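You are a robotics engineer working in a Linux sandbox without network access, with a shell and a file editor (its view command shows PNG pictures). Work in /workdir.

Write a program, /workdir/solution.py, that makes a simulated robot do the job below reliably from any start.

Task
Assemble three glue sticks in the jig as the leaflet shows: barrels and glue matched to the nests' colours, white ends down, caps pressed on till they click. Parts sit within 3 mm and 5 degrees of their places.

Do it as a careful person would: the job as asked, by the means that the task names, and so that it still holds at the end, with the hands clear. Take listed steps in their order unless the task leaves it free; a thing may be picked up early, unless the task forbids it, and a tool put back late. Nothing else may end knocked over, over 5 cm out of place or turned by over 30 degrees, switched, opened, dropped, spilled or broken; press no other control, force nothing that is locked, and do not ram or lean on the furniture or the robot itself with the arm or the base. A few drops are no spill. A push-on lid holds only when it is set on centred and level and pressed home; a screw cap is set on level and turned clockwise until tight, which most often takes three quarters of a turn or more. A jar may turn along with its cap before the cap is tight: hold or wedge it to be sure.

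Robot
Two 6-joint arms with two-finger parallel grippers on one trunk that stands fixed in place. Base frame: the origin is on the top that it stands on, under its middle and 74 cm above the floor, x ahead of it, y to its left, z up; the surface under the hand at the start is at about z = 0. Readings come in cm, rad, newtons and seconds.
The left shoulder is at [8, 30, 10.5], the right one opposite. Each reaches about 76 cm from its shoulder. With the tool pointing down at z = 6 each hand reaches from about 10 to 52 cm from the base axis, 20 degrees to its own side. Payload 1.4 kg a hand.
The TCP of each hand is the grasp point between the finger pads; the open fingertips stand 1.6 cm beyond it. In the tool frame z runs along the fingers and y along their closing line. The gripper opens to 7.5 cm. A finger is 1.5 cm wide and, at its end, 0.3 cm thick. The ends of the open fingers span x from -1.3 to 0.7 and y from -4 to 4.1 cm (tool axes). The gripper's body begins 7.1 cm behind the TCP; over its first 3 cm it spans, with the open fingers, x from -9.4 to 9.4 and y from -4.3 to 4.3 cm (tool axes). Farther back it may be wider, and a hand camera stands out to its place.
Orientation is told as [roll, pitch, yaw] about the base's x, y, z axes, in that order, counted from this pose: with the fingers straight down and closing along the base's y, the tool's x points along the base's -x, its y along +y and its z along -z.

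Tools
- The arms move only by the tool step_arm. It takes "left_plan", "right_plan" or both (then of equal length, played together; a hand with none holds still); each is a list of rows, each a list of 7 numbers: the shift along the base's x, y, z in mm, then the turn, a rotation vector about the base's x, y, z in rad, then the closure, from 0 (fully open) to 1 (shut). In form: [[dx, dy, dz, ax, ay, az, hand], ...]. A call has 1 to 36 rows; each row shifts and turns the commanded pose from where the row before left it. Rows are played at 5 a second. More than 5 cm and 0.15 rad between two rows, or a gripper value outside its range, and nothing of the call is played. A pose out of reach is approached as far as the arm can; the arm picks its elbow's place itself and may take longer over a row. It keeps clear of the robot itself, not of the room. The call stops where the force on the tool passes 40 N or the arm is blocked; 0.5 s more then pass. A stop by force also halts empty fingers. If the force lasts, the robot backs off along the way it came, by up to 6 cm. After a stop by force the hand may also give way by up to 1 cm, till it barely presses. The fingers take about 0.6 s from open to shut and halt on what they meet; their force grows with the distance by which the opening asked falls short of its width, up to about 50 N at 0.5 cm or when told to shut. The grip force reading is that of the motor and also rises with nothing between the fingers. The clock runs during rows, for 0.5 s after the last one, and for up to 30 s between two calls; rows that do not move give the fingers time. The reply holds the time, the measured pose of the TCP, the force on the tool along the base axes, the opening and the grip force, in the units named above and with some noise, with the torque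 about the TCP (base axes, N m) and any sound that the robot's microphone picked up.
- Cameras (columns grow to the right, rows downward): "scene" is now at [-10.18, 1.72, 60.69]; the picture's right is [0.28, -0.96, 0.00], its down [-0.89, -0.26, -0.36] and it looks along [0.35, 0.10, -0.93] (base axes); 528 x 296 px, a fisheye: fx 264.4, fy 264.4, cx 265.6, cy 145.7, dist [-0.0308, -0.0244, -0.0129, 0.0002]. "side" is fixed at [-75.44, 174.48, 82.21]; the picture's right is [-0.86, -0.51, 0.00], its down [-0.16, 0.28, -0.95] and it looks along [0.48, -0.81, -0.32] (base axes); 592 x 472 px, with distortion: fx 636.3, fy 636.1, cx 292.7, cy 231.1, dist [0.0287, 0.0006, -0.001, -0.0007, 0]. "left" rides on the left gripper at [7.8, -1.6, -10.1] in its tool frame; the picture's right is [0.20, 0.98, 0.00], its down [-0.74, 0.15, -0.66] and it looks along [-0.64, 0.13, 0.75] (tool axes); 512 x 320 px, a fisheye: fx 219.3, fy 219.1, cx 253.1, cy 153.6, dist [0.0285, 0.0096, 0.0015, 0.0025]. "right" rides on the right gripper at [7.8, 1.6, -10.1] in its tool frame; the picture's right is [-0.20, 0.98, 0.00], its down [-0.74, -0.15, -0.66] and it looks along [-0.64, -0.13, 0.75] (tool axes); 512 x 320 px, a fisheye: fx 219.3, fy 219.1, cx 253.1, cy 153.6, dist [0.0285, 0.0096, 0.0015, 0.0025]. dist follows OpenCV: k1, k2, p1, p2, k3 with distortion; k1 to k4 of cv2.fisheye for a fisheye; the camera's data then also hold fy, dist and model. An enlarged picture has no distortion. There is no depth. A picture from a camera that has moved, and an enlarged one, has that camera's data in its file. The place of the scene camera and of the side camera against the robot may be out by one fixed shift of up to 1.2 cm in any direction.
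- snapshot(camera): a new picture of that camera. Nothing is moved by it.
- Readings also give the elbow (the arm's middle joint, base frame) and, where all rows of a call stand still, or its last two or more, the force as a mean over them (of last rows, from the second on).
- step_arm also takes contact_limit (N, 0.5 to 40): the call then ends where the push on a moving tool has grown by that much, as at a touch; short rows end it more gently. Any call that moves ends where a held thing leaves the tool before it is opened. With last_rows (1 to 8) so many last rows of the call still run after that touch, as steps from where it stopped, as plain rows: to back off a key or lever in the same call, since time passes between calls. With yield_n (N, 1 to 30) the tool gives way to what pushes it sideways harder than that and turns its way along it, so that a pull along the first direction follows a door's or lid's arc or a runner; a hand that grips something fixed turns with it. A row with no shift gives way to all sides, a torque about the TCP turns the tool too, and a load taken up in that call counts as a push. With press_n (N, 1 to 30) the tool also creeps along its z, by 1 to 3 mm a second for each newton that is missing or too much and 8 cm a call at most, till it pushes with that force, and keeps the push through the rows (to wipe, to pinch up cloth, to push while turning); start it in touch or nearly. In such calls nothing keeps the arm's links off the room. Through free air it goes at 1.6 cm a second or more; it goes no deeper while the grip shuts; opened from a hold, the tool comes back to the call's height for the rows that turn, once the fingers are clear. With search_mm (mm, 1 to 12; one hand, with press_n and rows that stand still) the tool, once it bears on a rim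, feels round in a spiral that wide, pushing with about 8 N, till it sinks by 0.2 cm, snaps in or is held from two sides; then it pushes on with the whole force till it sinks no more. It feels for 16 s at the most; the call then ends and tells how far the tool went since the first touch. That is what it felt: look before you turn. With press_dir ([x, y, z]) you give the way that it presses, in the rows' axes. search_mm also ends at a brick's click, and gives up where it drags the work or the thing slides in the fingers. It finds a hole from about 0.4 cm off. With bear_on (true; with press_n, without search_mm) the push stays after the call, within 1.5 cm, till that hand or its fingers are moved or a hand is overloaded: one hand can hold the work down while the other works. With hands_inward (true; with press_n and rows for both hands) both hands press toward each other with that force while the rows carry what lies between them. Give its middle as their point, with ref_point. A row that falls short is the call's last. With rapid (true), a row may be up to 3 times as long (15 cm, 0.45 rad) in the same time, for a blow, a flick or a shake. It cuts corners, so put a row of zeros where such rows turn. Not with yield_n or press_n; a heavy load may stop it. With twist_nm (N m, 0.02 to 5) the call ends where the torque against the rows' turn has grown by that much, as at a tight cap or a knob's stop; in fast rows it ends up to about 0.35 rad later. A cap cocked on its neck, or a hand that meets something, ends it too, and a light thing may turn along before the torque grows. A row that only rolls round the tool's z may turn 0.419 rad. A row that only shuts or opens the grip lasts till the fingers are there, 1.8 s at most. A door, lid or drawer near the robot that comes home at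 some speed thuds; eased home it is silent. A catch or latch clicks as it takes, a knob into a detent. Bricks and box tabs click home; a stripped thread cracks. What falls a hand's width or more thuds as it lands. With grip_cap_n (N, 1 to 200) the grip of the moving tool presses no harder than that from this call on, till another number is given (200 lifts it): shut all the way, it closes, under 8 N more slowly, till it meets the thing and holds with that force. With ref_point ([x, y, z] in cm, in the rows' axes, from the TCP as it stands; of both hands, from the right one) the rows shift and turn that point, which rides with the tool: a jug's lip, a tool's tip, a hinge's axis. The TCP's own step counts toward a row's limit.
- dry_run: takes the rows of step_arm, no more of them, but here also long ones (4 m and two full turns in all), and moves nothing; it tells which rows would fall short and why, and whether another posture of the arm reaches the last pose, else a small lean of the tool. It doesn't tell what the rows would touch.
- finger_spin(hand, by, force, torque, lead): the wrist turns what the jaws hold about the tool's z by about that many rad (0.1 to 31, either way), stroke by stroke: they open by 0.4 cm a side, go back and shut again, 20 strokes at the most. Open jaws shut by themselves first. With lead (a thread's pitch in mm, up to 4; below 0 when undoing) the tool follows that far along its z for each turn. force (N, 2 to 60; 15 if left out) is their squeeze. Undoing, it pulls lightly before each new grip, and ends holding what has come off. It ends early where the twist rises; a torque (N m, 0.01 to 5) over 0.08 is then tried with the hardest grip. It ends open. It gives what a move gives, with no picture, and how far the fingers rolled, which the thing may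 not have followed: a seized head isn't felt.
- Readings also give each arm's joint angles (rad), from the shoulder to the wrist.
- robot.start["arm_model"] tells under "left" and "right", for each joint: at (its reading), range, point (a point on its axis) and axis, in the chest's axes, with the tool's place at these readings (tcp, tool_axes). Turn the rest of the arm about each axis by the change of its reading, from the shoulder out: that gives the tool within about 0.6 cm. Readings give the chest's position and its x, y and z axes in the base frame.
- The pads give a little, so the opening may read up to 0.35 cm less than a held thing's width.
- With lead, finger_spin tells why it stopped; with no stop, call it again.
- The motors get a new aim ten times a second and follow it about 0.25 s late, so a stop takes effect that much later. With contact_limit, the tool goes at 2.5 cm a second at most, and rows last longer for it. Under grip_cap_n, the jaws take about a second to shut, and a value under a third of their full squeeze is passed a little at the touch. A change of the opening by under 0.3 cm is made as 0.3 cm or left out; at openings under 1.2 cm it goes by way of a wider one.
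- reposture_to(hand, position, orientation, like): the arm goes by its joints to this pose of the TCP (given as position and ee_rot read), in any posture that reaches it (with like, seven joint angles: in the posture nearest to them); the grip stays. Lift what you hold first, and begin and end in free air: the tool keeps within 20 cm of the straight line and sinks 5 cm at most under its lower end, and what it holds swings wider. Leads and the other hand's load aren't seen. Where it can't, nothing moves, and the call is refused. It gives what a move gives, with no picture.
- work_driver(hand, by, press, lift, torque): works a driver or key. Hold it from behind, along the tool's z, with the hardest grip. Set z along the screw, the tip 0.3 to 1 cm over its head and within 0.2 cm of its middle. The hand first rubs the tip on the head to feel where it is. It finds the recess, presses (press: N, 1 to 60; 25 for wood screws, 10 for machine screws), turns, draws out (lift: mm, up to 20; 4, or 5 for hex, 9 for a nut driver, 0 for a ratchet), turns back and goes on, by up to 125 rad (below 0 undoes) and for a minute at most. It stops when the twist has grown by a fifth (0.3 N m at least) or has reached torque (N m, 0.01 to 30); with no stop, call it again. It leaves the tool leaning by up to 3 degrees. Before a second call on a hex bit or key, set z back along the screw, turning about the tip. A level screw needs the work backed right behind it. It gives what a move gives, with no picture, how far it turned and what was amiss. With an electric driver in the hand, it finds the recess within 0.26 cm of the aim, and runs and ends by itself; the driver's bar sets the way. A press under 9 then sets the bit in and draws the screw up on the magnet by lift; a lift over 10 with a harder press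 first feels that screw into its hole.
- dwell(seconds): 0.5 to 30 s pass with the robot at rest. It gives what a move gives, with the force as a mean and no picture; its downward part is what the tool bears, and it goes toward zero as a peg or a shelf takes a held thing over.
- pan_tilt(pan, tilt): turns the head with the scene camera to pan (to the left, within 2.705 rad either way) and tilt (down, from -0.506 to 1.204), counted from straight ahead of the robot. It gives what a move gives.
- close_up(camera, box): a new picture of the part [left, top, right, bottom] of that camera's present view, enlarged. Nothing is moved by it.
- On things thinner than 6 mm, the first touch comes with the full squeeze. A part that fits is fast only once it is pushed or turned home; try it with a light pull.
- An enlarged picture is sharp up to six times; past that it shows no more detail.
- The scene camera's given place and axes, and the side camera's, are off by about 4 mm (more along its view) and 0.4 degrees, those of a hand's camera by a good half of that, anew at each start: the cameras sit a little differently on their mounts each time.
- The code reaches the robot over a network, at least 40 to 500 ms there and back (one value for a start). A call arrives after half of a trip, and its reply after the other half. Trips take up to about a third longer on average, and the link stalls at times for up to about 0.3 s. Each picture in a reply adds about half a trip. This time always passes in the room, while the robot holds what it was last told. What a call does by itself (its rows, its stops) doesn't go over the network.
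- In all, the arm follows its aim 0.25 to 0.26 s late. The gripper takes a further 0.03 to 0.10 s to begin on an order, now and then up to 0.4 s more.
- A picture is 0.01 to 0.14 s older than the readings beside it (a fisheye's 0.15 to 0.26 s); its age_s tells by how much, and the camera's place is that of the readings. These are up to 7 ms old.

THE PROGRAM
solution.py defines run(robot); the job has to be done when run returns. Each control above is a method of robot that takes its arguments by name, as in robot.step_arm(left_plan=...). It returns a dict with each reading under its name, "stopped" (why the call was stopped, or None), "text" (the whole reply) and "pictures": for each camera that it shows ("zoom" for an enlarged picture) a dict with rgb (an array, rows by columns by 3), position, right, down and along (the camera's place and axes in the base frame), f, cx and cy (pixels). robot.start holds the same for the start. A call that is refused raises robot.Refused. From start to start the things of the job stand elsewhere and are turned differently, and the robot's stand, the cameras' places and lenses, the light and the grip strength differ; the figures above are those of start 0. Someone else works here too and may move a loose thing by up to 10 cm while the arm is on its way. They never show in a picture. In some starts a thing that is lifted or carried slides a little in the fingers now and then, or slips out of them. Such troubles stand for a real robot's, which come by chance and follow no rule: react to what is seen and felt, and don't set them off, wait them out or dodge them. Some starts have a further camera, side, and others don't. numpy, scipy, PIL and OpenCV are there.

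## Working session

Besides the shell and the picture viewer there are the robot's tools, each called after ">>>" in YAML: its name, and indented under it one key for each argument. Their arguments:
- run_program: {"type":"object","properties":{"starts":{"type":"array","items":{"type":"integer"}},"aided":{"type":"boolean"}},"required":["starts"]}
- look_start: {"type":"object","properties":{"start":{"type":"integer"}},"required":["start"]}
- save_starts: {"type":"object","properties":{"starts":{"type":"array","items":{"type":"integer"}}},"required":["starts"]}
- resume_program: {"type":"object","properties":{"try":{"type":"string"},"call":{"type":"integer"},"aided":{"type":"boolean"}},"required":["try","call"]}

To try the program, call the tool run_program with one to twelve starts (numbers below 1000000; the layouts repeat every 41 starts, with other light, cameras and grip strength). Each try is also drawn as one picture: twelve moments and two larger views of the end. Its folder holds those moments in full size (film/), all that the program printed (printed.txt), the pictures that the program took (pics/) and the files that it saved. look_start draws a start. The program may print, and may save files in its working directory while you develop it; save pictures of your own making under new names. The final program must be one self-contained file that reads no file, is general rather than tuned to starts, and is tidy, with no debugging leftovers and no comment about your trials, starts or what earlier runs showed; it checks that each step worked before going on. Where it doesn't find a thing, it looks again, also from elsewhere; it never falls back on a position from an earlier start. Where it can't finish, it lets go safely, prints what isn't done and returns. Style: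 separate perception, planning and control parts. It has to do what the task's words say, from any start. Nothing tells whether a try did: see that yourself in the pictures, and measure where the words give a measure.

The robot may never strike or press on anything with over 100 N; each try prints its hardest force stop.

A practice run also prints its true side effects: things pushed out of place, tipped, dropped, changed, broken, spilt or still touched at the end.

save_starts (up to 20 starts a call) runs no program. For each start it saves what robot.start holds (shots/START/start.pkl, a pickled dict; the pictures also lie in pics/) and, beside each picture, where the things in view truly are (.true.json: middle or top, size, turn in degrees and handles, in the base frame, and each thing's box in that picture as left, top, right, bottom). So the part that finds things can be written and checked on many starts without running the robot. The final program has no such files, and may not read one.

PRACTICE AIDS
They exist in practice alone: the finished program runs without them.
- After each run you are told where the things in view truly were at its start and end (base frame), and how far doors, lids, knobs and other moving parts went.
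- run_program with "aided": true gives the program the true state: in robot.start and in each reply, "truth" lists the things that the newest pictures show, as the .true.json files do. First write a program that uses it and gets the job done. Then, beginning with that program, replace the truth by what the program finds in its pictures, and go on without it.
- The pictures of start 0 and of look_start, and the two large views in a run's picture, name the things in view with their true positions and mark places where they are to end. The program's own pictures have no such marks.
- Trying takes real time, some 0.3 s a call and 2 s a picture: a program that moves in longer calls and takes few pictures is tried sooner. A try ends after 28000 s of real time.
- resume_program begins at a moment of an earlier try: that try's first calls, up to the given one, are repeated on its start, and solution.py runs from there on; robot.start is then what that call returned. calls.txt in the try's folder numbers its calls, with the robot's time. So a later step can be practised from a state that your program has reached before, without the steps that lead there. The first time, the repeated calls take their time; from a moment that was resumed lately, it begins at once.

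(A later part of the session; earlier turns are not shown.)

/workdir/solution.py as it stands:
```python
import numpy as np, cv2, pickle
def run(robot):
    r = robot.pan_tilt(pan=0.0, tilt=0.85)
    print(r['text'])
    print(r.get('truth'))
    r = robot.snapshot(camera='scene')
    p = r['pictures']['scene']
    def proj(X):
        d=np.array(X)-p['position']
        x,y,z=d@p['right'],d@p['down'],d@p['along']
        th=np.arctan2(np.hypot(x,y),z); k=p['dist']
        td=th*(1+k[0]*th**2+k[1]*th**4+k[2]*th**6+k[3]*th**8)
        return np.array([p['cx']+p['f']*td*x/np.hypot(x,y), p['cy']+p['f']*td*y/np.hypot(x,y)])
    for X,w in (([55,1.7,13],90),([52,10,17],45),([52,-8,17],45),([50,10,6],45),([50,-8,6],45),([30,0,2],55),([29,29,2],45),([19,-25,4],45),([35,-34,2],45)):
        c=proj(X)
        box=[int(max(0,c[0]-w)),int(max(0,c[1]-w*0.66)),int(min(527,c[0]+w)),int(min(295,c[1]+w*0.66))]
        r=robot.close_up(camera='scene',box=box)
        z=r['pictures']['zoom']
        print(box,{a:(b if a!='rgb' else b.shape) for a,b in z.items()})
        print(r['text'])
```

View /workdir/view/m.png

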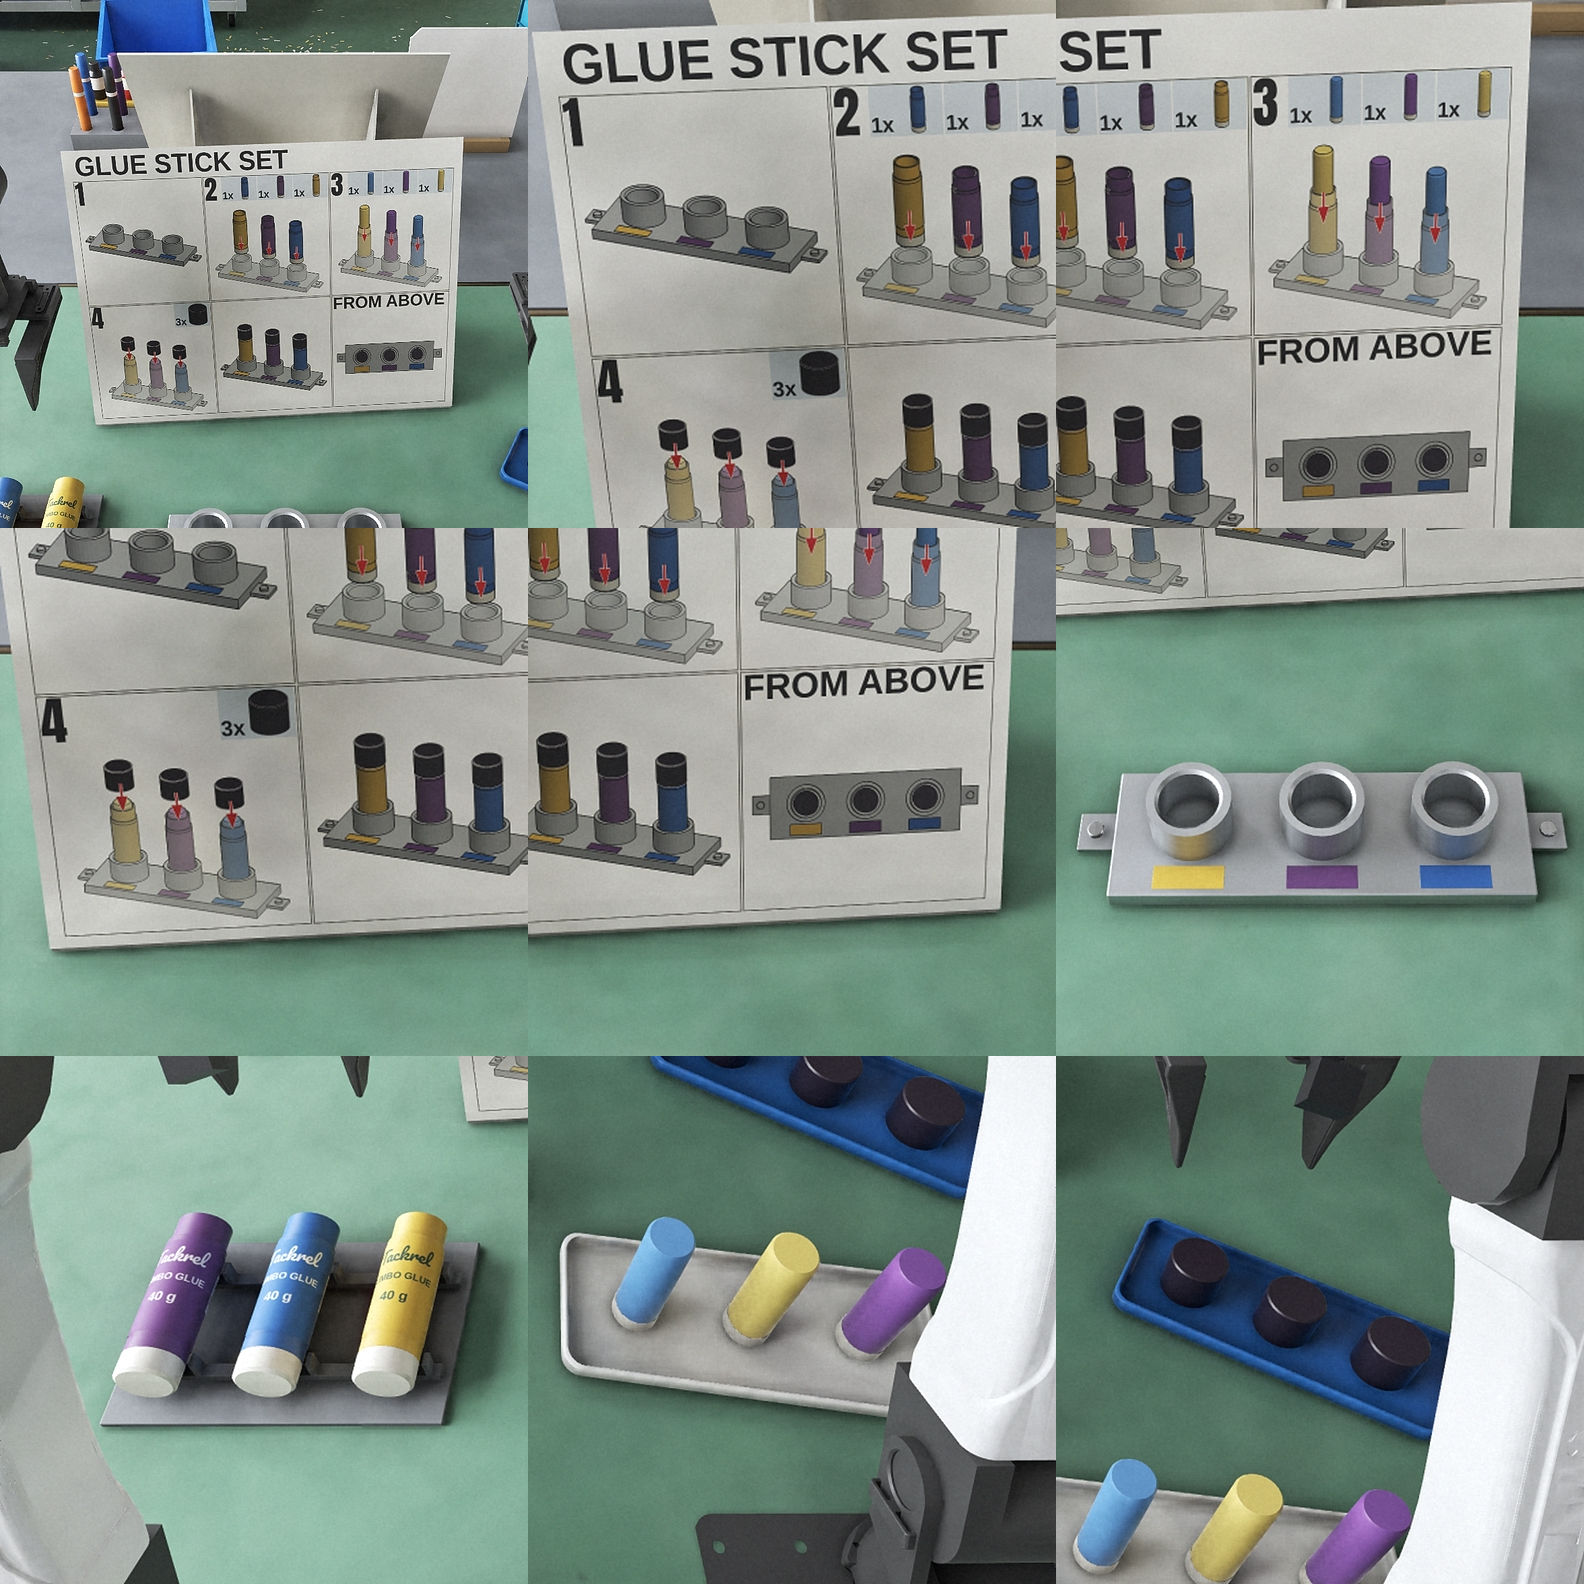

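```bash
cd /workdir; cat > /tmp/a.py <<'EOF'
import json,pickle,glob
for i in range(41):
    T={}
    s=pickle.load(open(f'shots/{i}/start.pkl','rb'))
    for f in glob.glob(f'shots/{i}/pics/*.true.json'):
        for t in json.load(open(f))['things']:
            T[(t['name'],tuple(t['centre']))]=t
    def g(n): return [t for t in T.values() if t['name']==n]
    out=f'{i:2d} '
    for n in ['yellow stick barrel','blue stick barrel','purple stick barrel','glue core tray','stick cap tray','leaflet']:
        for t in g(n): out+=f"{n[:3]} {t['centre'][0]:5.1f},{t['centre'][1]:5.1f},{t['yaw']:5.0f} | "
    print(out, 'L',s['left_position'],'R',s['right_position'], len(s['pictures']), len(T))
    names=set(t['name'] for t in T.values())
    if i==0: N=names
    if names-N: print(names-N)
EOF
python3 /tmp/a.py
```

```text
 0 yel  28.9, 22.5,  -90 | blu  28.9, 29.0,  -90 | pur  28.9, 35.5,  -90 | glu  19.0,-25.0,  -98 | sti  34.9,-33.9, -121 | lea  55.0,  1.7,  -86 |  L [39.65, 29.64, 10.44] R [40.01, -29.59, 11.7] 4 12
 1 yel  28.9,  2.5,  -90 | blu  28.9,  9.0,  -90 | pur  28.9, 15.5,  -90 | glu  11.7,-46.8, -113 | sti  41.7,-49.5, -116 |  L [39.89, 29.61, 10.45] R [17.18, -53.61, 12.89] 4 11
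 2 yel  28.9, 17.5,  -90 | blu  28.9, 24.0,  -90 | pur  28.9, 30.5,  -90 | glu  21.8,-29.6,  -73 | sti  45.7,-33.4, -120 | lea  45.8,  1.0,  -90 |  L [39.72, 29.62, 11.23] R [39.88, -29.66, 11.88] 4 12
 3 yel  28.9, 42.5,  -90 | blu  28.9, 49.0,  -90 | pur  28.9, 55.5,  -90 | glu  14.4, -4.8, -115 | sti  31.9, -7.2, -100 | lea  54.8, 22.0,  -87 |  L [39.8, 29.63, 11.58] R [39.54, -29.7, 12.3] 4 12
 4 yel  28.9,  2.5,  -90 | blu  28.9,  9.0,  -90 | pur  28.9, 15.5,  -90 | glu  17.3,-52.2,  -72 | sti  33.2,-50.4,  -69 |  L [39.33, 29.63, 11.38] R [7.05, -57.03, 11.35] 4 11
 5 yel  28.9, 22.5,  -90 | blu  28.9, 29.0,  -90 | pur  28.9, 35.5,  -90 | glu  25.9,-28.7,  -92 | sti  44.9,-23.5,  -91 | lea  49.2, 11.7,  -87 |  L [38.83, 22.01, 12.46] R [39.85, -29.65, 11.89] 4 12
 6 yel  28.9, 32.5,  -90 | blu  28.9, 39.0,  -90 | pur  28.9, 45.5,  -90 | glu  16.4, -8.4,  -86 | sti  44.6,-18.5,  -87 | lea  55.8, 18.2,  -90 |  L [39.8, 29.67, 10.66] R [40.01, -29.58, 11.6] 4 12
 7 yel  28.9, 32.5,  -90 | blu  28.9, 39.0,  -90 | pur  28.9, 45.5,  -90 | glu  14.3, -8.1,  -76 | sti  31.0,-18.3, -111 | lea  57.9, 17.4,  -89 |  L [39.56, 29.64, 11.26] R [39.84, -29.66, 11.9] 4 12
 8 yel  28.9, 22.5,  -90 | blu  28.9, 29.0,  -90 | pur  28.9, 35.5,  -90 | glu  19.9,-27.6, -116 | sti  40.8,-31.0,  -63 | lea  51.8,  9.2,  -94 |  L [39.99, 29.66, 10.48] R [39.83, -29.65, 11.89] 4 12
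 9 yel  28.9, 17.5,  -90 | blu  28.9, 24.0,  -90 | pur  28.9, 30.5,  -90 | glu  18.2,-31.5,  -79 | sti  46.7,-31.8,  -91 | lea  50.8,  2.7,  -76 |  L [30.61, 29.7, 13.3] R [39.8, -29.68, 12.02] 4 12
10 yel  28.9, 32.5,  -90 | blu  28.9, 39.0,  -90 | pur  28.9, 45.5,  -90 | glu  20.0,-13.0, -125 | sti  36.1, -9.0,  -89 | lea  54.9, 15.4,  -97 |  L [39.73, 29.67, 11.24] R [39.78, -29.62, 11.94] 4 12
11 yel  28.9, 32.5,  -90 | blu  28.9, 39.0,  -90 | pur  28.9, 45.5,  -90 | glu  18.9, -9.2,  -59 | sti  41.5,-18.5,  -67 | lea  53.2, 19.2,  -98 |  L [39.91, 29.6, 10.84] R [39.83, -29.6, 11.84] 4 12
12 yel  28.9, 42.5,  -90 | blu  28.9, 49.0,  -90 | pur  28.9, 55.5,  -90 | glu  13.3, -6.3,  -77 | sti  35.3,-11.6,  -54 | lea  48.3, 26.3,  -97 |  L [30.76, 29.69, 11.89] R [39.69, -29.67, 12.02] 4 12
13 yel  28.9, 32.5,  -90 | blu  28.9, 39.0,  -90 | pur  28.9, 45.5,  -90 | glu  18.6,-12.7,  -72 | sti  34.4,-20.9,  -82 | lea  57.9,  3.5,  -90 |  L [39.9, 29.59, 11.06] R [39.91, -29.63, 11.88] 4 12
14 yel  28.9, 32.5,  -90 | blu  28.9, 39.0,  -90 | pur  28.9, 45.5,  -90 | glu  14.2, -6.5,  -68 | sti  35.4,-22.9, -124 | lea  51.7, 17.0, -104 |  L [40.01, 29.63, 10.86] R [39.82, -29.68, 11.9] 4 12
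15 yel  28.9, 22.5,  -90 | blu  28.9, 29.0,  -90 | pur  28.9, 35.5,  -90 | glu  17.3,-30.0,  -87 | sti  40.4,-31.0, -104 | lea  54.5,  4.0,  -97 |  L [39.24, 29.73, 10.56] R [39.84, -29.65, 12.02] 4 12
16 yel  28.9,  2.5,  -90 | blu  28.9,  9.0,  -90 | pur  28.9, 15.5,  -90 | glu  17.9,-46.5, -124 | sti  35.7,-49.2, -103 | lea  52.3,-10.2,  -88 |  L [39.24, 29.62, 11.37] R [19.93, -62.55, 11.84] 4 12
17 yel  28.9, 22.5,  -90 | blu  28.9, 29.0,  -90 | pur  28.9, 35.5,  -90 | glu  15.3,-15.8,  -94 | sti  31.5,-31.6,  -80 | lea  58.2,  0.0,  -89 |  L [39.78, 29.68, 11.25] R [39.76, -29.66, 11.96] 4 12
18 yel  28.9, 32.5,  -90 | blu  28.9, 39.0,  -90 | pur  28.9, 45.5,  -90 | glu  14.8,-11.3,  -68 | sti  32.3,-24.9,  -82 | lea  55.0, 18.9,  -98 |  L [39.81, 29.61, 11.21] R [39.85, -29.68, 11.89] 4 12
19 yel  28.9, 42.5,  -90 | blu  28.9, 49.0,  -90 | pur  28.9, 55.5,  -90 | glu  13.7, -5.5, -108 | sti  34.1,-10.2,  -79 |  L [16.04, 54.02, 12.71] R [39.81, -29.73, 12.59] 4 11
20 yel  28.9,  2.5,  -90 | blu  28.9,  9.0,  -90 | pur  28.9, 15.5,  -90 | glu  16.7,-49.7,  -84 | sti  35.2,-50.0,  -72 | lea  52.7,-12.4,  -99 |  L [39.74, 29.66, 11.51] R [9.19, -64.34, 12.0] 4 12
21 yel  28.9,  2.5,  -90 | blu  28.9,  9.0,  -90 | pur  28.9, 15.5,  -90 | glu  17.1,-49.6, -115 | sti  30.6,-44.9,  -90 | lea  52.1,-17.8,  -88 |  L [39.89, 29.69, 10.89] R [39.99, -29.67, 11.65] 4 12
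22 yel  28.9, 32.5,  -90 | blu  28.9, 39.0,  -90 | pur  28.9, 45.5,  -90 | glu  20.7,-22.4, -120 | sti  40.4,-18.2,  -74 | lea  53.5, 17.6,  -85 |  L [39.8, 29.61, 11.2] R [39.86, -29.68, 11.92] 4 12
23 yel  28.9, 22.5,  -90 | blu  28.9, 29.0,  -90 | pur  28.9, 35.5,  -90 | glu  22.0,-29.9, -113 | sti  36.8,-21.8,  -81 | lea  56.3, -0.7,  -96 |  L [39.83, 29.66, 11.22] R [39.89, -29.67, 11.88] 4 12
24 yel  28.9, 32.5,  -90 | blu  28.9, 39.0,  -90 | pur  28.9, 45.5,  -90 | glu  17.5, -8.5,  -70 | sti  47.5,-16.5,  -84 | lea  49.6, 18.7,  -81 |  L [38.76, 22.02, 13.17] R [39.76, -29.63, 12.02] 4 12
25 yel  28.9, 32.5,  -90 | blu  28.9, 39.0,  -90 | pur  28.9, 45.5,  -90 | glu  15.5,-12.0, -120 | sti  36.1,-20.2, -120 | lea  50.2, 15.2,  -85 |  L [38.87, 22.04, 11.68] R [39.94, -29.59, 11.85] 4 12
26 yel  28.9, 32.5,  -90 | blu  28.9, 39.0,  -90 | pur  28.9, 45.5,  -90 | glu  11.7, -5.3,  -81 | sti  48.5,-16.9,  -75 | lea  56.7, 21.0,  -92 |  L [39.92, 29.71, 10.83] R [39.89, -29.63, 11.88] 4 12
27 yel  28.9, 32.5,  -90 | blu  28.9, 39.0,  -90 | pur  28.9, 45.5,  -90 | glu  14.4,-11.4,  -73 | sti  30.8,-24.1,  -68 | lea  54.7, 17.3,  -95 |  L [39.68, 29.61, 11.1] R [39.91, -29.7, 11.76] 4 12
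28 yel  28.9, 17.5,  -90 | blu  28.9, 24.0,  -90 | pur  28.9, 30.5,  -90 | glu  20.0,-29.7,  -79 | sti  37.3,-37.9, -123 | lea  56.7, -3.8,  -92 |  L [39.82, 29.63, 11.35] R [39.71, -29.65, 12.07] 4 12
29 yel  28.9,  2.5,  -90 | blu  28.9,  9.0,  -90 | pur  28.9, 15.5,  -90 | glu  11.0,-49.4, -111 | sti  31.2,-52.6, -118 | lea  48.8, -8.4,  -81 |  L [39.95, 29.67, 11.12] R [39.86, -29.65, 11.93] 4 12
30 yel  28.9, 32.5,  -90 | blu  28.9, 39.0,  -90 | pur  28.9, 45.5,  -90 | glu  17.0,-13.6,  -99 | sti  34.5,-17.9,  -54 | lea  56.1, 17.4,  -85 |  L [39.8, 29.67, 11.21] R [39.9, -29.68, 11.89] 4 12
31 yel  28.9, 32.5,  -90 | blu  28.9, 39.0,  -90 | pur  28.9, 45.5,  -90 | glu  19.9,-11.4,  -87 | sti  34.4,-21.8,  -96 | lea  54.6,  8.5,  -83 |  L [39.84, 29.67, 12.38] R [39.75, -29.68, 12.59] 4 12
32 yel  28.9, 32.5,  -90 | blu  28.9, 39.0,  -90 | pur  28.9, 45.5,  -90 | glu  17.0, -8.3, -102 | sti  37.5,-18.3, -107 | lea  52.8, 18.1,  -77 |  L [38.93, 22.01, 11.64] R [39.76, -29.67, 11.9] 4 12
33 yel  28.9, 42.5,  -90 | blu  28.9, 49.0,  -90 | pur  28.9, 55.5,  -90 | glu  17.9, -4.9,  -63 | sti  32.5,-11.3,  -85 | lea  48.9, 25.9,  -86 |  L [38.89, 22.03, 12.66] R [39.69, -29.63, 12.77] 4 12
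34 yel  28.9,  2.5,  -90 | blu  28.9,  9.0,  -90 | pur  28.9, 15.5,  -90 | glu  19.4,-45.9,  -55 | sti  39.4,-49.6, -102 |  L [39.72, 29.68, 11.45] R [17.04, -53.72, 12.08] 4 11
35 yel  28.9,  2.5,  -90 | blu  28.9,  9.0,  -90 | pur  28.9, 15.5,  -90 | glu  15.3,-49.9, -120 | sti  37.6,-41.0,  -80 | lea  57.5,-23.9,  -87 |  L [39.76, 29.68, 11.0] R [39.92, -29.63, 11.69] 4 12
36 yel  28.9, 22.5,  -90 | blu  28.9, 29.0,  -90 | pur  28.9, 35.5,  -90 | glu  21.1,-26.0,  -71 | sti  37.2,-28.9,  -89 | lea  55.3,-10.0,  -95 |  L [39.8, 29.67, 10.74] R [39.85, -29.68, 11.66] 4 12
37 yel  28.9, 27.5,  -90 | blu  28.9, 34.0,  -90 | pur  28.9, 40.5,  -90 | glu  20.0,-13.2,  -72 | sti  39.2,-28.0, -103 | lea  55.8, 12.9,  -92 |  L [39.87, 29.61, 10.44] R [39.97, -29.58, 12.67] 4 12
38 yel  28.9,  2.5,  -90 | blu  28.9,  9.0,  -90 | pur  28.9, 15.5,  -90 | glu  17.4,-45.2, -111 | sti  32.5,-42.6, -102 | lea  53.5,-30.1,  -90 |  L [39.82, 29.63, 11.24] R [17.7, -53.39, 11.87] 4 12
39 yel  28.9,  2.5,  -90 | blu  28.9,  9.0,  -90 | pur  28.9, 15.5,  -90 | glu  18.4,-47.5,  -70 | sti  38.9,-48.6, -103 | lea  51.8,-10.5, -109 |  L [39.75, 29.66, 11.88] R [10.29, -64.14, 12.56] 4 12
40 yel  28.9, 32.5,  -90 | blu  28.9, 39.0,  -90 | pur  28.9, 45.5,  -90 | glu  15.2, -5.6, -117 | sti  33.8,-22.7,  -73 | lea  49.4, 14.8,  -90 |  L [38.88, 22.04, 11.54] R [39.88, -29.69, 11.88] 4 12
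```

View /workdir/runs/005_start0/film.png

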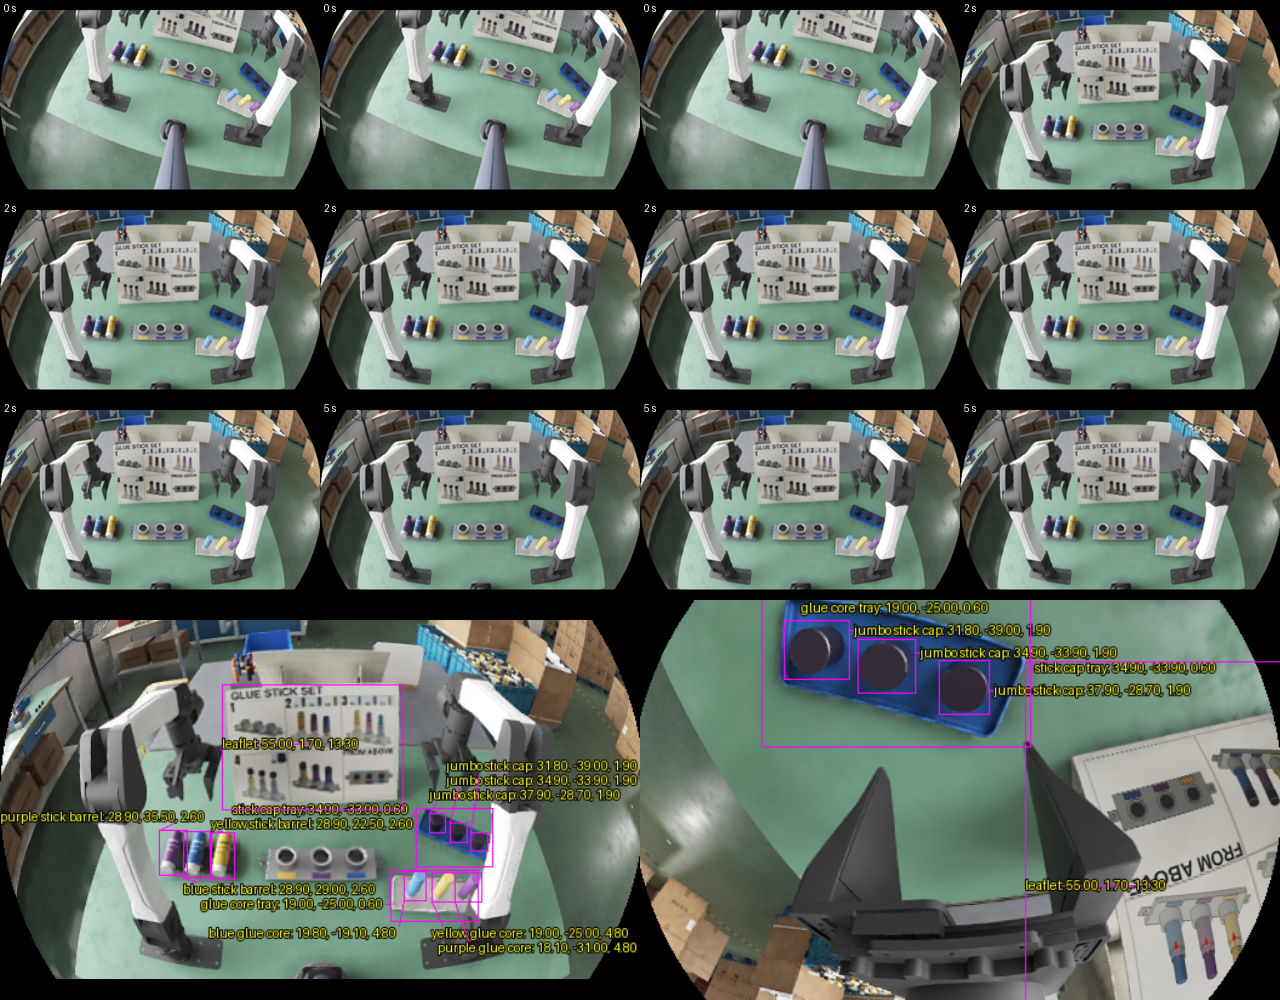

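```bash
mkdir -p /workdir/dev; cd /workdir/dev; cat > kin0.py <<'EOF'
import numpy as np
from scipy.spatial.transform import Rotation as Rot
R0=np.diag([-1.,1.,-1.])
def rotv(v): return Rot.from_rotvec(v).as_matrix()
def logr(R): return Rot.from_matrix(R).as_rotvec()
def rpy2R(rpy): return Rot.from_euler('xyz',rpy).as_matrix()@R0
def toolR(az,tilt,roll=0):
    return rotv([0,0,az])@rotv([0,-tilt,0])@R0@rotv([0,0,roll])
class Kin:
    def __init__(s,start,side):
        m=start['arm_model'][side]; c=np.array(start['chest position'])
        idx=[0,1,3,4,5,6]; s.idx=idx
        s.q0=np.array(m['at'])[idx]; s.rng=np.array(m['range'])[idx]
        s.pt=np.array(m['point'])[idx]+c; s.ax=np.array(m['axis'],float)[idx]
        s.ax/=np.linalg.norm(s.ax,axis=1)[:,None]
        s.tcp=np.array(m['tcp'])+c
        U,_,V=np.linalg.svd(np.array(m['tool_axes']).T); s.R=U@V
    def fk(s,q,full=False):
        R=np.eye(3);t=np.zeros(3);P=[];A=[]
        for i in range(6):
            P.append(R@s.pt[i]+t);A.append(R@s.ax[i])
            Ri=rotv(s.ax[i]*(q[i]-s.q0[i]))
            t=t+R@(s.pt[i]-Ri@s.pt[i]);R=R@Ri
        p=R@s.tcp+t
        if full: return p,R@s.R,np.array(P),np.array(A)
        return p,R@s.R
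    def ik(s,p,R,q,n=60):
        q=np.array(q,float)
        for _ in range(n):
            pp,RR,P,A=s.fk(q,True)
            e=np.r_[p-pp,20*logr(R@RR.T)]
            if np.linalg.norm(e)<1e-3: break
            J=np.vstack([np.cross(A,pp-P).T,20*A.T])
            d=np.linalg.solve(J.T@J+0.5*np.eye(6),J.T@e)
            d*=min(1,0.4/np.abs(d).max())
            q=np.clip(q+d,s.rng[:,0],s.rng[:,1])
        return q,np.linalg.norm(e)
    def margin(s,q): return min((q-s.rng[:,0]).min(),(s.rng[:,1]-q).min())
EOF
cat > /tmp/a.py <<'EOF'
import sys; sys.path.insert(0,'/workdir/dev')
from kin0 import *
import pickle
s=pickle.load(open('/workdir/shots/0/start.pkl','rb'))
K=Kin(s,'left')
np.set_printoptions(precision=2,suppress=True,linewidth=200)
print(K.fk(K.q0), rpy2R(s['left_ee_rot']))
print('radial reach: margins for tilt (cols) at height z')
for z in (2.5,8,13,20):
    print('z',z, 'tilts',list(range(-40,100,10)))
    for r in (12,16,20,24,28,32,36,40,44,48,52,56,60,64,68):
        row=''
        for t in range(-40,100,10):
            q,e=K.ik(np.array([6+r,30,z]),toolR(0,np.radians(t)),K.q0)
            row+=f'{K.margin(q):5.2f}' if e<0.05 else '    .'
        print(f'{r:3d}',row)
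EOF
python3 /tmp/a.py
```

```text
(array([39.65, 29.64, 10.46]), array([[-1.  , -0.  , -0.02],
       [-0.  ,  1.  , -0.  ],
       [ 0.02, -0.  , -1.  ]])) [[-1.   -0.   -0.02]
 [-0.    1.   -0.01]
 [ 0.02 -0.   -1.  ]]
radial reach: margins for tilt (cols) at height z
z 2.5 tilts [-40, -30, -20, -10, 0, 10, 20, 30, 40, 50, 60, 70, 80, 90]
 12  0.24 0.33 0.41 0.49 0.53 0.44 0.35 0.26 0.15    .    .    .    .    .
 16  0.17 0.28 0.39 0.51 0.61 0.54 0.42 0.30 0.19 0.10    .    .    .    .
 20  0.08 0.22 0.35 0.49 0.63 0.66 0.52 0.38 0.24 0.10    .    .    .    .
 24     . 0.13 0.29 0.46 0.62 0.79 0.64 0.48 0.32 0.16 0.00    .    .    .
 28     . 0.03 0.22 0.40 0.59 0.78 0.78 0.61 0.43 0.26 0.09    .    .    .
 32     .    . 0.11 0.32 0.54 0.75 0.93 0.75 0.56 0.38 0.21 0.06    .    .
 36     .    .    . 0.22 0.46 0.70 0.94 0.90 0.71 0.52 0.35 0.20 0.05    .
 40     .    .    . 0.06 0.36 0.63 0.89 1.08 0.87 0.68 0.50 0.36 0.15    .
 44     .    .    .    . 0.20 0.52 0.82 1.11 1.04 0.84 0.67 0.52 0.25    .
 48     .    .    .    .    . 0.37 0.72 1.03 1.24 1.02 0.84 0.70 0.34    .
 52     .    .    .    .    .    . 0.57 0.93 1.27 1.22 1.03 0.79 0.43 0.08
 56     .    .    .    .    .    .    . 0.79 1.16 1.43 1.22 0.88 0.53 0.20
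 60     .    .    .    .    .    .    .    . 0.98 1.28 1.32 0.97 0.64 0.32
 64     .    .    .    .    .    .    .    . 0.21 1.00 1.20 1.08 0.75 0.44
 68     .    .    .    .    .    .    .    .    . 0.31 0.96 1.08 0.88 0.58
z 8 tilts [-40, -30, -20, -10, 0, 10, 20, 30, 40, 50, 60, 70, 80, 90]
 12  0.02 0.10 0.17 0.24 0.31 0.37 0.42 0.46 0.28 0.04    .    .    .    .
 16     . 0.07 0.17 0.27 0.37 0.46 0.55 0.52 0.42 0.26    .    .    .    .
 20     . 0.02 0.14 0.27 0.40 0.52 0.65 0.58 0.45 0.32 0.19    .    .    .
 24     .    . 0.09 0.25 0.40 0.55 0.71 0.67 0.52 0.36 0.21 0.05    .    .
 28     .    . 0.02 0.20 0.38 0.56 0.74 0.78 0.61 0.44 0.27 0.10    .    .
 32     .    .    . 0.13 0.33 0.54 0.75 0.91 0.72 0.54 0.36 0.19 0.03    .
 36     .    .    . 0.01 0.26 0.49 0.73 0.96 0.86 0.66 0.48 0.31 0.16    .
 40     .    .    .    . 0.15 0.42 0.69 0.95 1.01 0.80 0.62 0.45 0.31 0.05
 44     .    .    .    .    . 0.31 0.62 0.90 1.18 0.96 0.77 0.60 0.47 0.12
 48     .    .    .    .    . 0.08 0.51 0.83 1.14 1.14 0.93 0.76 0.59 0.20
 52     .    .    .    .    .    . 0.31 0.73 1.07 1.33 1.11 0.94 0.65 0.29
 56     .    .    .    .    .    .    . 0.55 0.97 1.32 1.31 1.07 0.72 0.38
 60     .    .    .    .    .    .    .    . 0.77 1.20 1.43 1.15 0.80 0.47
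 64     .    .    .    .    .    .    .    .    . 0.82 1.20 1.25 0.90 0.58
 68     .    .    .    .    .    .    .    .    .    . 0.82 1.15 1.02 0.70
z 13 tilts [-40, -30, -20, -10, 0, 10, 20, 30, 40, 50, 60, 70, 80, 90]
 12     .    .    . 0.04 0.11 0.18 0.26 0.32 0.38 0.20    .    .    .    .
 16     .    .    . 0.07 0.17 0.27 0.37 0.46 0.55 0.37 0.15    .    .    .
 20     .    .    . 0.07 0.20 0.32 0.45 0.58 0.66 0.53 0.35 0.13    .    .
 24     .    .    . 0.05 0.20 0.35 0.51 0.66 0.71 0.56 0.41 0.25 0.10    .
 28     .    .    . 0.00 0.18 0.36 0.54 0.72 0.79 0.63 0.46 0.29 0.12    .
 32     .    .    .    . 0.14 0.34 0.55 0.76 0.90 0.71 0.53 0.35 0.18 0.02
 36     .    .    .    . 0.05 0.30 0.53 0.77 1.00 0.82 0.63 0.45 0.28 0.14
 40     .    .    .    .    . 0.22 0.49 0.75 1.01 0.96 0.76 0.57 0.41 0.28
 44     .    .    .    .    . 0.07 0.41 0.71 0.99 1.11 0.90 0.71 0.55 0.41
 48     .    .    .    .    .    . 0.28 0.64 0.95 1.26 1.06 0.86 0.71 0.44
 52     .    .    .    .    .    .    . 0.51 0.88 1.21 1.23 1.03 0.85 0.49
 56     .    .    .    .    .    .    .    . 0.77 1.14 1.43 1.22 0.90 0.56
 60     .    .    .    .    .    .    .    . 0.21 1.02 1.35 1.32 0.97 0.63
 64     .    .    .    .    .    .    .    .    . 0.50 1.05 1.34 1.06 0.73
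 68     .    .    .    .    .    .    .    .    .    . 0.57 1.03 1.17 0.84
z 20 tilts [-40, -30, -20, -10, 0, 10, 20, 30, 40, 50, 60, 70, 80, 90]
 12     .    .    .    .    .    . 0.03 0.13 0.23 0.32 0.22 0.03    .    .
 16     .    .    .    .    . 0.01 0.12 0.24 0.36 0.48 0.35 0.16    .    .
 20     .    .    .    .    . 0.05 0.19 0.33 0.47 0.62 0.49 0.31 0.13    .
 24     .    .    .    .    . 0.08 0.24 0.40 0.57 0.74 0.65 0.49 0.33 0.17
 28     .    .    .    .    . 0.07 0.26 0.45 0.64 0.84 0.74 0.57 0.39 0.22
 32     .    .    .    .    . 0.05 0.26 0.48 0.70 0.92 0.81 0.62 0.44 0.26
 36     .    .    .    .    .    . 0.24 0.48 0.73 0.97 0.89 0.70 0.51 0.35
 40     .    .    .    .    .    . 0.18 0.46 0.73 1.00 1.00 0.80 0.62 0.45
 44     .    .    .    .    .    . 0.03 0.41 0.71 1.00 1.13 0.92 0.74 0.58
 48     .    .    .    .    .    .    . 0.29 0.66 0.98 1.29 1.06 0.88 0.73
 52     .    .    .    .    .    .    .    . 0.56 0.93 1.27 1.23 1.03 0.79
 56     .    .    .    .    .    .    .    .    . 0.85 1.22 1.41 1.17 0.82
 60     .    .    .    .    .    .    .    .    . 0.52 1.08 1.39 1.22 0.88
 64     .    .    .    .    .    .    .    .    .    . 0.67 1.12 1.30 0.96
 68     .    .    .    .    .    .    .    .    .    .    . 0.72 1.09 1.06
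```

```bash
cd /workdir/dev; cat > exp_base.py <<'EOF'
import pickle, time, cv2
np.set_printoptions(precision=3,suppress=True,linewidth=200)
LOG=[]
def keep(tag,r):
    LOG.append((tag,{k:v for k,v in r.items() if k!='arm_model'}))
    return r
def pose(r,side): return np.array(r[side+'_position']),rpy2R(r[side+'_ee_rot'])
class A:
    def __init__(s,robot,side):
        s.robot=robot;s.side=side;s.r=robot.start;s.p,s.R=pose(s.r,side);s.g=0.0
    def go(s,p,R,step=3.0,hold=0,g=None,**kw):
        p=np.array(p,float)
        if g is not None: s.g=g
        d=p-s.p;w=logr(R@s.R.T)
        n=int(max(1,np.ceil(np.linalg.norm(d)/step),np.ceil(np.linalg.norm(w)/0.12)))
        rows=[[*(d*10/n),*(w/n),s.g]]*n+[[0,0,0,0,0,0,s.g]]*hold
        rows=[[float(x) for x in r] for r in rows]
        t=time.time()
        s.r=s.robot.step_arm(**{s.side+'_plan':rows},**kw)
        s.p,s.R=p,R
        pm,Rm=pose(s.r,s.side)
        print(s.side,'go',p,'err mm',10*(pm-p),'deg',np.degrees(logr(Rm@R.T)),'F',s.r[s.side+'_force'],'w',s.r[s.side+'_grip_width'],s.r['stopped'],'t',s.r['clock'],list(s.r.get('pictures',{})))
        return s.r
def project(p,X):
    d=np.atleast_2d(X)-p['position']
    x,y,z=d@p['right'],d@p['down'],d@p['along']
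    if p.get('model')=='fisheye':
        rr=np.hypot(x,y)+1e-12;th=np.arctan2(rr,z); k=p['dist']
        td=th*(1+k[0]*th**2+k[1]*th**4+k[2]*th**6+k[3]*th**8)
        return np.stack([p['cx']+p['f']*td*x/rr, p['cy']+p['fy']*td*y/rr],1)
    return np.stack([p['cx']+p['f']*x/z,p['cy']+p['f']*y/z],1)
def zoom(robot,cam,p,X,w):
    c=project(p,X)[0];H,W=p['rgb'].shape[:2]
    box=[int(max(0,c[0]-w)),int(max(0,c[1]-w)),int(min(W-1,c[0]+w)),int(min(H-1,c[1]+w))]
    return robot.close_up(camera=cam,box=box)
EOF
cat > e1.py <<'EOF'
def run(robot):
    a=A(robot,'right')
    r=a.go([40,-29.6,18],toolR(0,0.4));print(r['text'])
    r=a.go(a.p,a.R,hold=2);print(r['text'])
    r=a.go(a.p,a.R,hold=2)
    r=robot.dwell(seconds=1.0);print(r['text'])
    for d in ([0.1,0,0],[0.1,0,0],[0.1,0,0],[0.1,0,0],[0.1,0,0],[-0.2,0,0],[-0.2,0,0],[-0.2,0,0],[0,0.2,0],[0,0.2,0],[0,0.2,0],[0,-0.2,0],[0,-0.2,0],[0,-0.2,0],[0,0,0.2],[0,0,0.2],[0,0,0.2],[0,0,0.2],[0,0,-0.2],[0,0,-0.2],[0,0,-0.2],[0,0,-0.2]):
        a.go(a.p+d,a.R)
    a.go([32,-20,20],toolR(0.5,0.4))
    for p,az,t in (([33,2,14],0.9,0.2),([30,0,16],0.9,0.5),([33,2,12],0.9,0.0),([33,2,12],0.3,0.2)):
        a.go(p,toolR(az,t),hold=1)
        r=keep('snap',robot.snapshot(camera='right'))
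        keep('zoom',zoom(robot,'right',r['pictures']['right'],[29.5,0,3],120))
        keep('zoom',zoom(robot,'right',r['pictures']['right'],[29.5,0,3],50))
    pickle.dump(LOG,open('log.pkl','wb'))
EOF
cat kin0.py exp_base.py e1.py > ../solution.py
```

```text
(no output)
```

>>> run_program:
  starts: [0]
  aided: true

```text
start 0: the program ran to its end; ended at 41 s after 43 calls; force stops 0; side effects: none; picture: runs/006_start0/film.png
truly, at the start (base frame, cm): yellow stick barrel middle [28.9, 22.5, 2.6], turned -90.0 degrees; yellow glue core middle [19.0, -25.0, 4.8], turned -98.0 degrees; purple stick barrel middle [28.9, 35.5, 2.6], turned -90.0 degrees; purple glue core middle [18.1, -31.0, 4.8], turned -98.0 degrees; blue stick barrel middle [28.9, 29.0, 2.6], turned -90.0 degrees; blue glue core middle [19.8, -19.1, 4.8], turned -98.0 degrees; jumbo stick cap middle [37.9, -28.7, 1.9], turned -121.0 degrees; jumbo stick cap middle [34.9, -33.9, 1.9], turned -121.0 degrees; jumbo stick cap middle [31.8, -39.0, 1.9], turned -121.0 degrees; stick cap tray middle [34.9, -33.9, 0.6], turned -121.0 degrees; glue core tray middle [19.0, -25.0, 0.6], turned -98.0 degrees; leaflet middle [55.0, 1.7, 13.3], turned -86.0 degrees
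truly, at the end (base frame, cm): yellow stick barrel middle [28.9, 22.5, 2.6], turned -90.0 degrees; yellow glue core middle [19.0, -25.0, 4.8], turned -98.0 degrees; purple stick barrel middle [28.9, 35.5, 2.6], turned -90.0 degrees; purple glue core middle [18.1, -31.0, 4.8], turned -98.0 degrees; blue stick barrel middle [28.9, 29.0, 2.6], turned -90.0 degrees; blue glue core middle [19.8, -19.1, 4.8], turned -98.0 degrees; jumbo stick cap middle [37.9, -28.7, 1.9], turned -121.0 degrees; jumbo stick cap middle [34.9, -33.9, 1.9], turned -121.0 degrees; jumbo stick cap middle [31.8, -39.0, 1.9], turned -121.0 degrees; leaflet middle [55.0, 1.7, 13.3], turned -86.0 degrees; glue core tray middle [19.0, -25.0, 0.6], turned -98.0 degrees; stick cap tray middle [34.9, -33.9, 0.6], turned -121.0 degrees
t 11.7 []
right go [ 40.1 -29.6  18. ] err mm [ 0.2 -0.4 -0.8] deg [0.106 0.516 0.044] F [3.8, 1.1, 3.3] w 7.51 None t 12.7 []
right go [ 39.9 -29.6  18. ] err mm [-0.6 -0.6 -1.3] deg [0.106 0.516 0.044] F [2.3, 0.6, 2.7] w 7.51 None t 13.6 []
right go [ 39.9 -29.4  18. ] err mm [-0.4 -0.8 -1.3] deg [-0.001  0.516  0.115] F [0.4, 0.2, -0.8] w 7.51 None t 14.6 []
right go [ 39.9 -29.2  18. ] err mm [-0.5 -1.  -1.2] deg [0.158 0.516 0.181] F [1.1, -0.7, 0.8] w 7.51 None t 15.5 []
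right go [ 39.9 -29.   18. ] err mm [-0.2 -0.4 -1.5] deg [0.264 0.401 0.225] F [-2.9, -0.6, -3.0] w 7.51 None t 16.5 []
right go [ 39.9 -29.2  18. ] err mm [ 0.   1.  -1.3] deg [0.264 0.401 0.111] F [0.5, -0.5, -0.3] w 7.51 None t 17.4 []
right go [ 39.9 -29.4  18. ] err mm [-0.1  1.1 -1.4] deg [ 0.265  0.401 -0.004] F [3.5, 1.0, 2.2] w 7.51 None t 18.3 []
right go [ 39.9 -29.6  18. ] err mm [ 0.1  1.2 -0.8] deg [ 0.211  0.229 -0.026] F [1.2, 0.5, 0.7] w 7.51 None t 19.3 []
right go [ 39.9 -29.6  18.2] err mm [ 0.2  1.1 -2.1] deg [ 0.211  0.229 -0.026] F [-0.3, -0.4, -1.2] w 7.51 None t 20.2 []
right go [ 39.9 -29.6  18.4] err mm [ 0.7  1.  -1.5] deg [ 0.158 -0.    -0.048] F [-0.8, 1.2, -0.9] w 7.51 None t 21.2 []
right go [ 39.9 -29.6  18.6] err mm [ 0.3  0.3 -1.2] deg [ 0.158 -0.    -0.048] F [-2.1, -0.1, -2.4] w 7.51 None t 22.1 []
right go [ 39.9 -29.6  18.8] err mm [ 0.6  0.7 -0.2] deg [ 0.105 -0.287 -0.07 ] F [-0.2, 1.0, -0.9] w 7.51 None t 23.1 []
right go [ 39.9 -29.6  18.6] err mm [0.6 0.9 1.9] deg [ 0.105 -0.287 -0.07 ] F [0.9, 0.0, 0.8] w 7.51 None t 24.0 []
right go [ 39.9 -29.6  18.4] err mm [-0.1  0.5  1.3] deg [ 0.211  0.114 -0.026] F [0.6, 1.2, 1.5] w 7.51 None t 25.0 []
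right go [ 39.9 -29.6  18.2] err mm [-0.2  0.7  0.7] deg [0.106 0.115 0.045] F [3.0, 0.2, 2.1] w 7.51 None t 25.9 []
right go [ 39.9 -29.6  18. ] err mm [-0.4  0.1  0.1] deg [0.053 0.344 0.022] F [0.6, -0.3, 1.2] w 7.51 None t 26.9 []
right go [ 32. -20.  20.] err mm [ 1.2 -0.7  0.1] deg [ 0.082 -0.151 -0.458] F [4.0, 0.9, 1.7] w 7.51 None t 28.6 []
right go [33.  2. 14.] err mm [-0.2 -0.6  2.4] deg [ 0.423 -0.48  -0.195] F [-0.9, -0.9, -1.3] w 7.51 None t 31.1 []
right go [30.  0. 16.] err mm [ 0.9 -1.3 -0.6] deg [-0.497  0.203 -0.368] F [0.6, 1.4, 0.9] w 7.51 None t 33.8 []
right go [33.  2. 12.] err mm [1.5 6.5 6.7] deg [ 5.794 -4.589  0.114] F [-3.9, -4.7, -3.8] w 7.51 None t 36.6 []
right go [33.  2. 12.] err mm [-4.9 -3.3  3.4] deg [ 0.737 -3.311  0.107] F [1.2, 1.1, 0.6] w 7.51 None t 39.9 []
```

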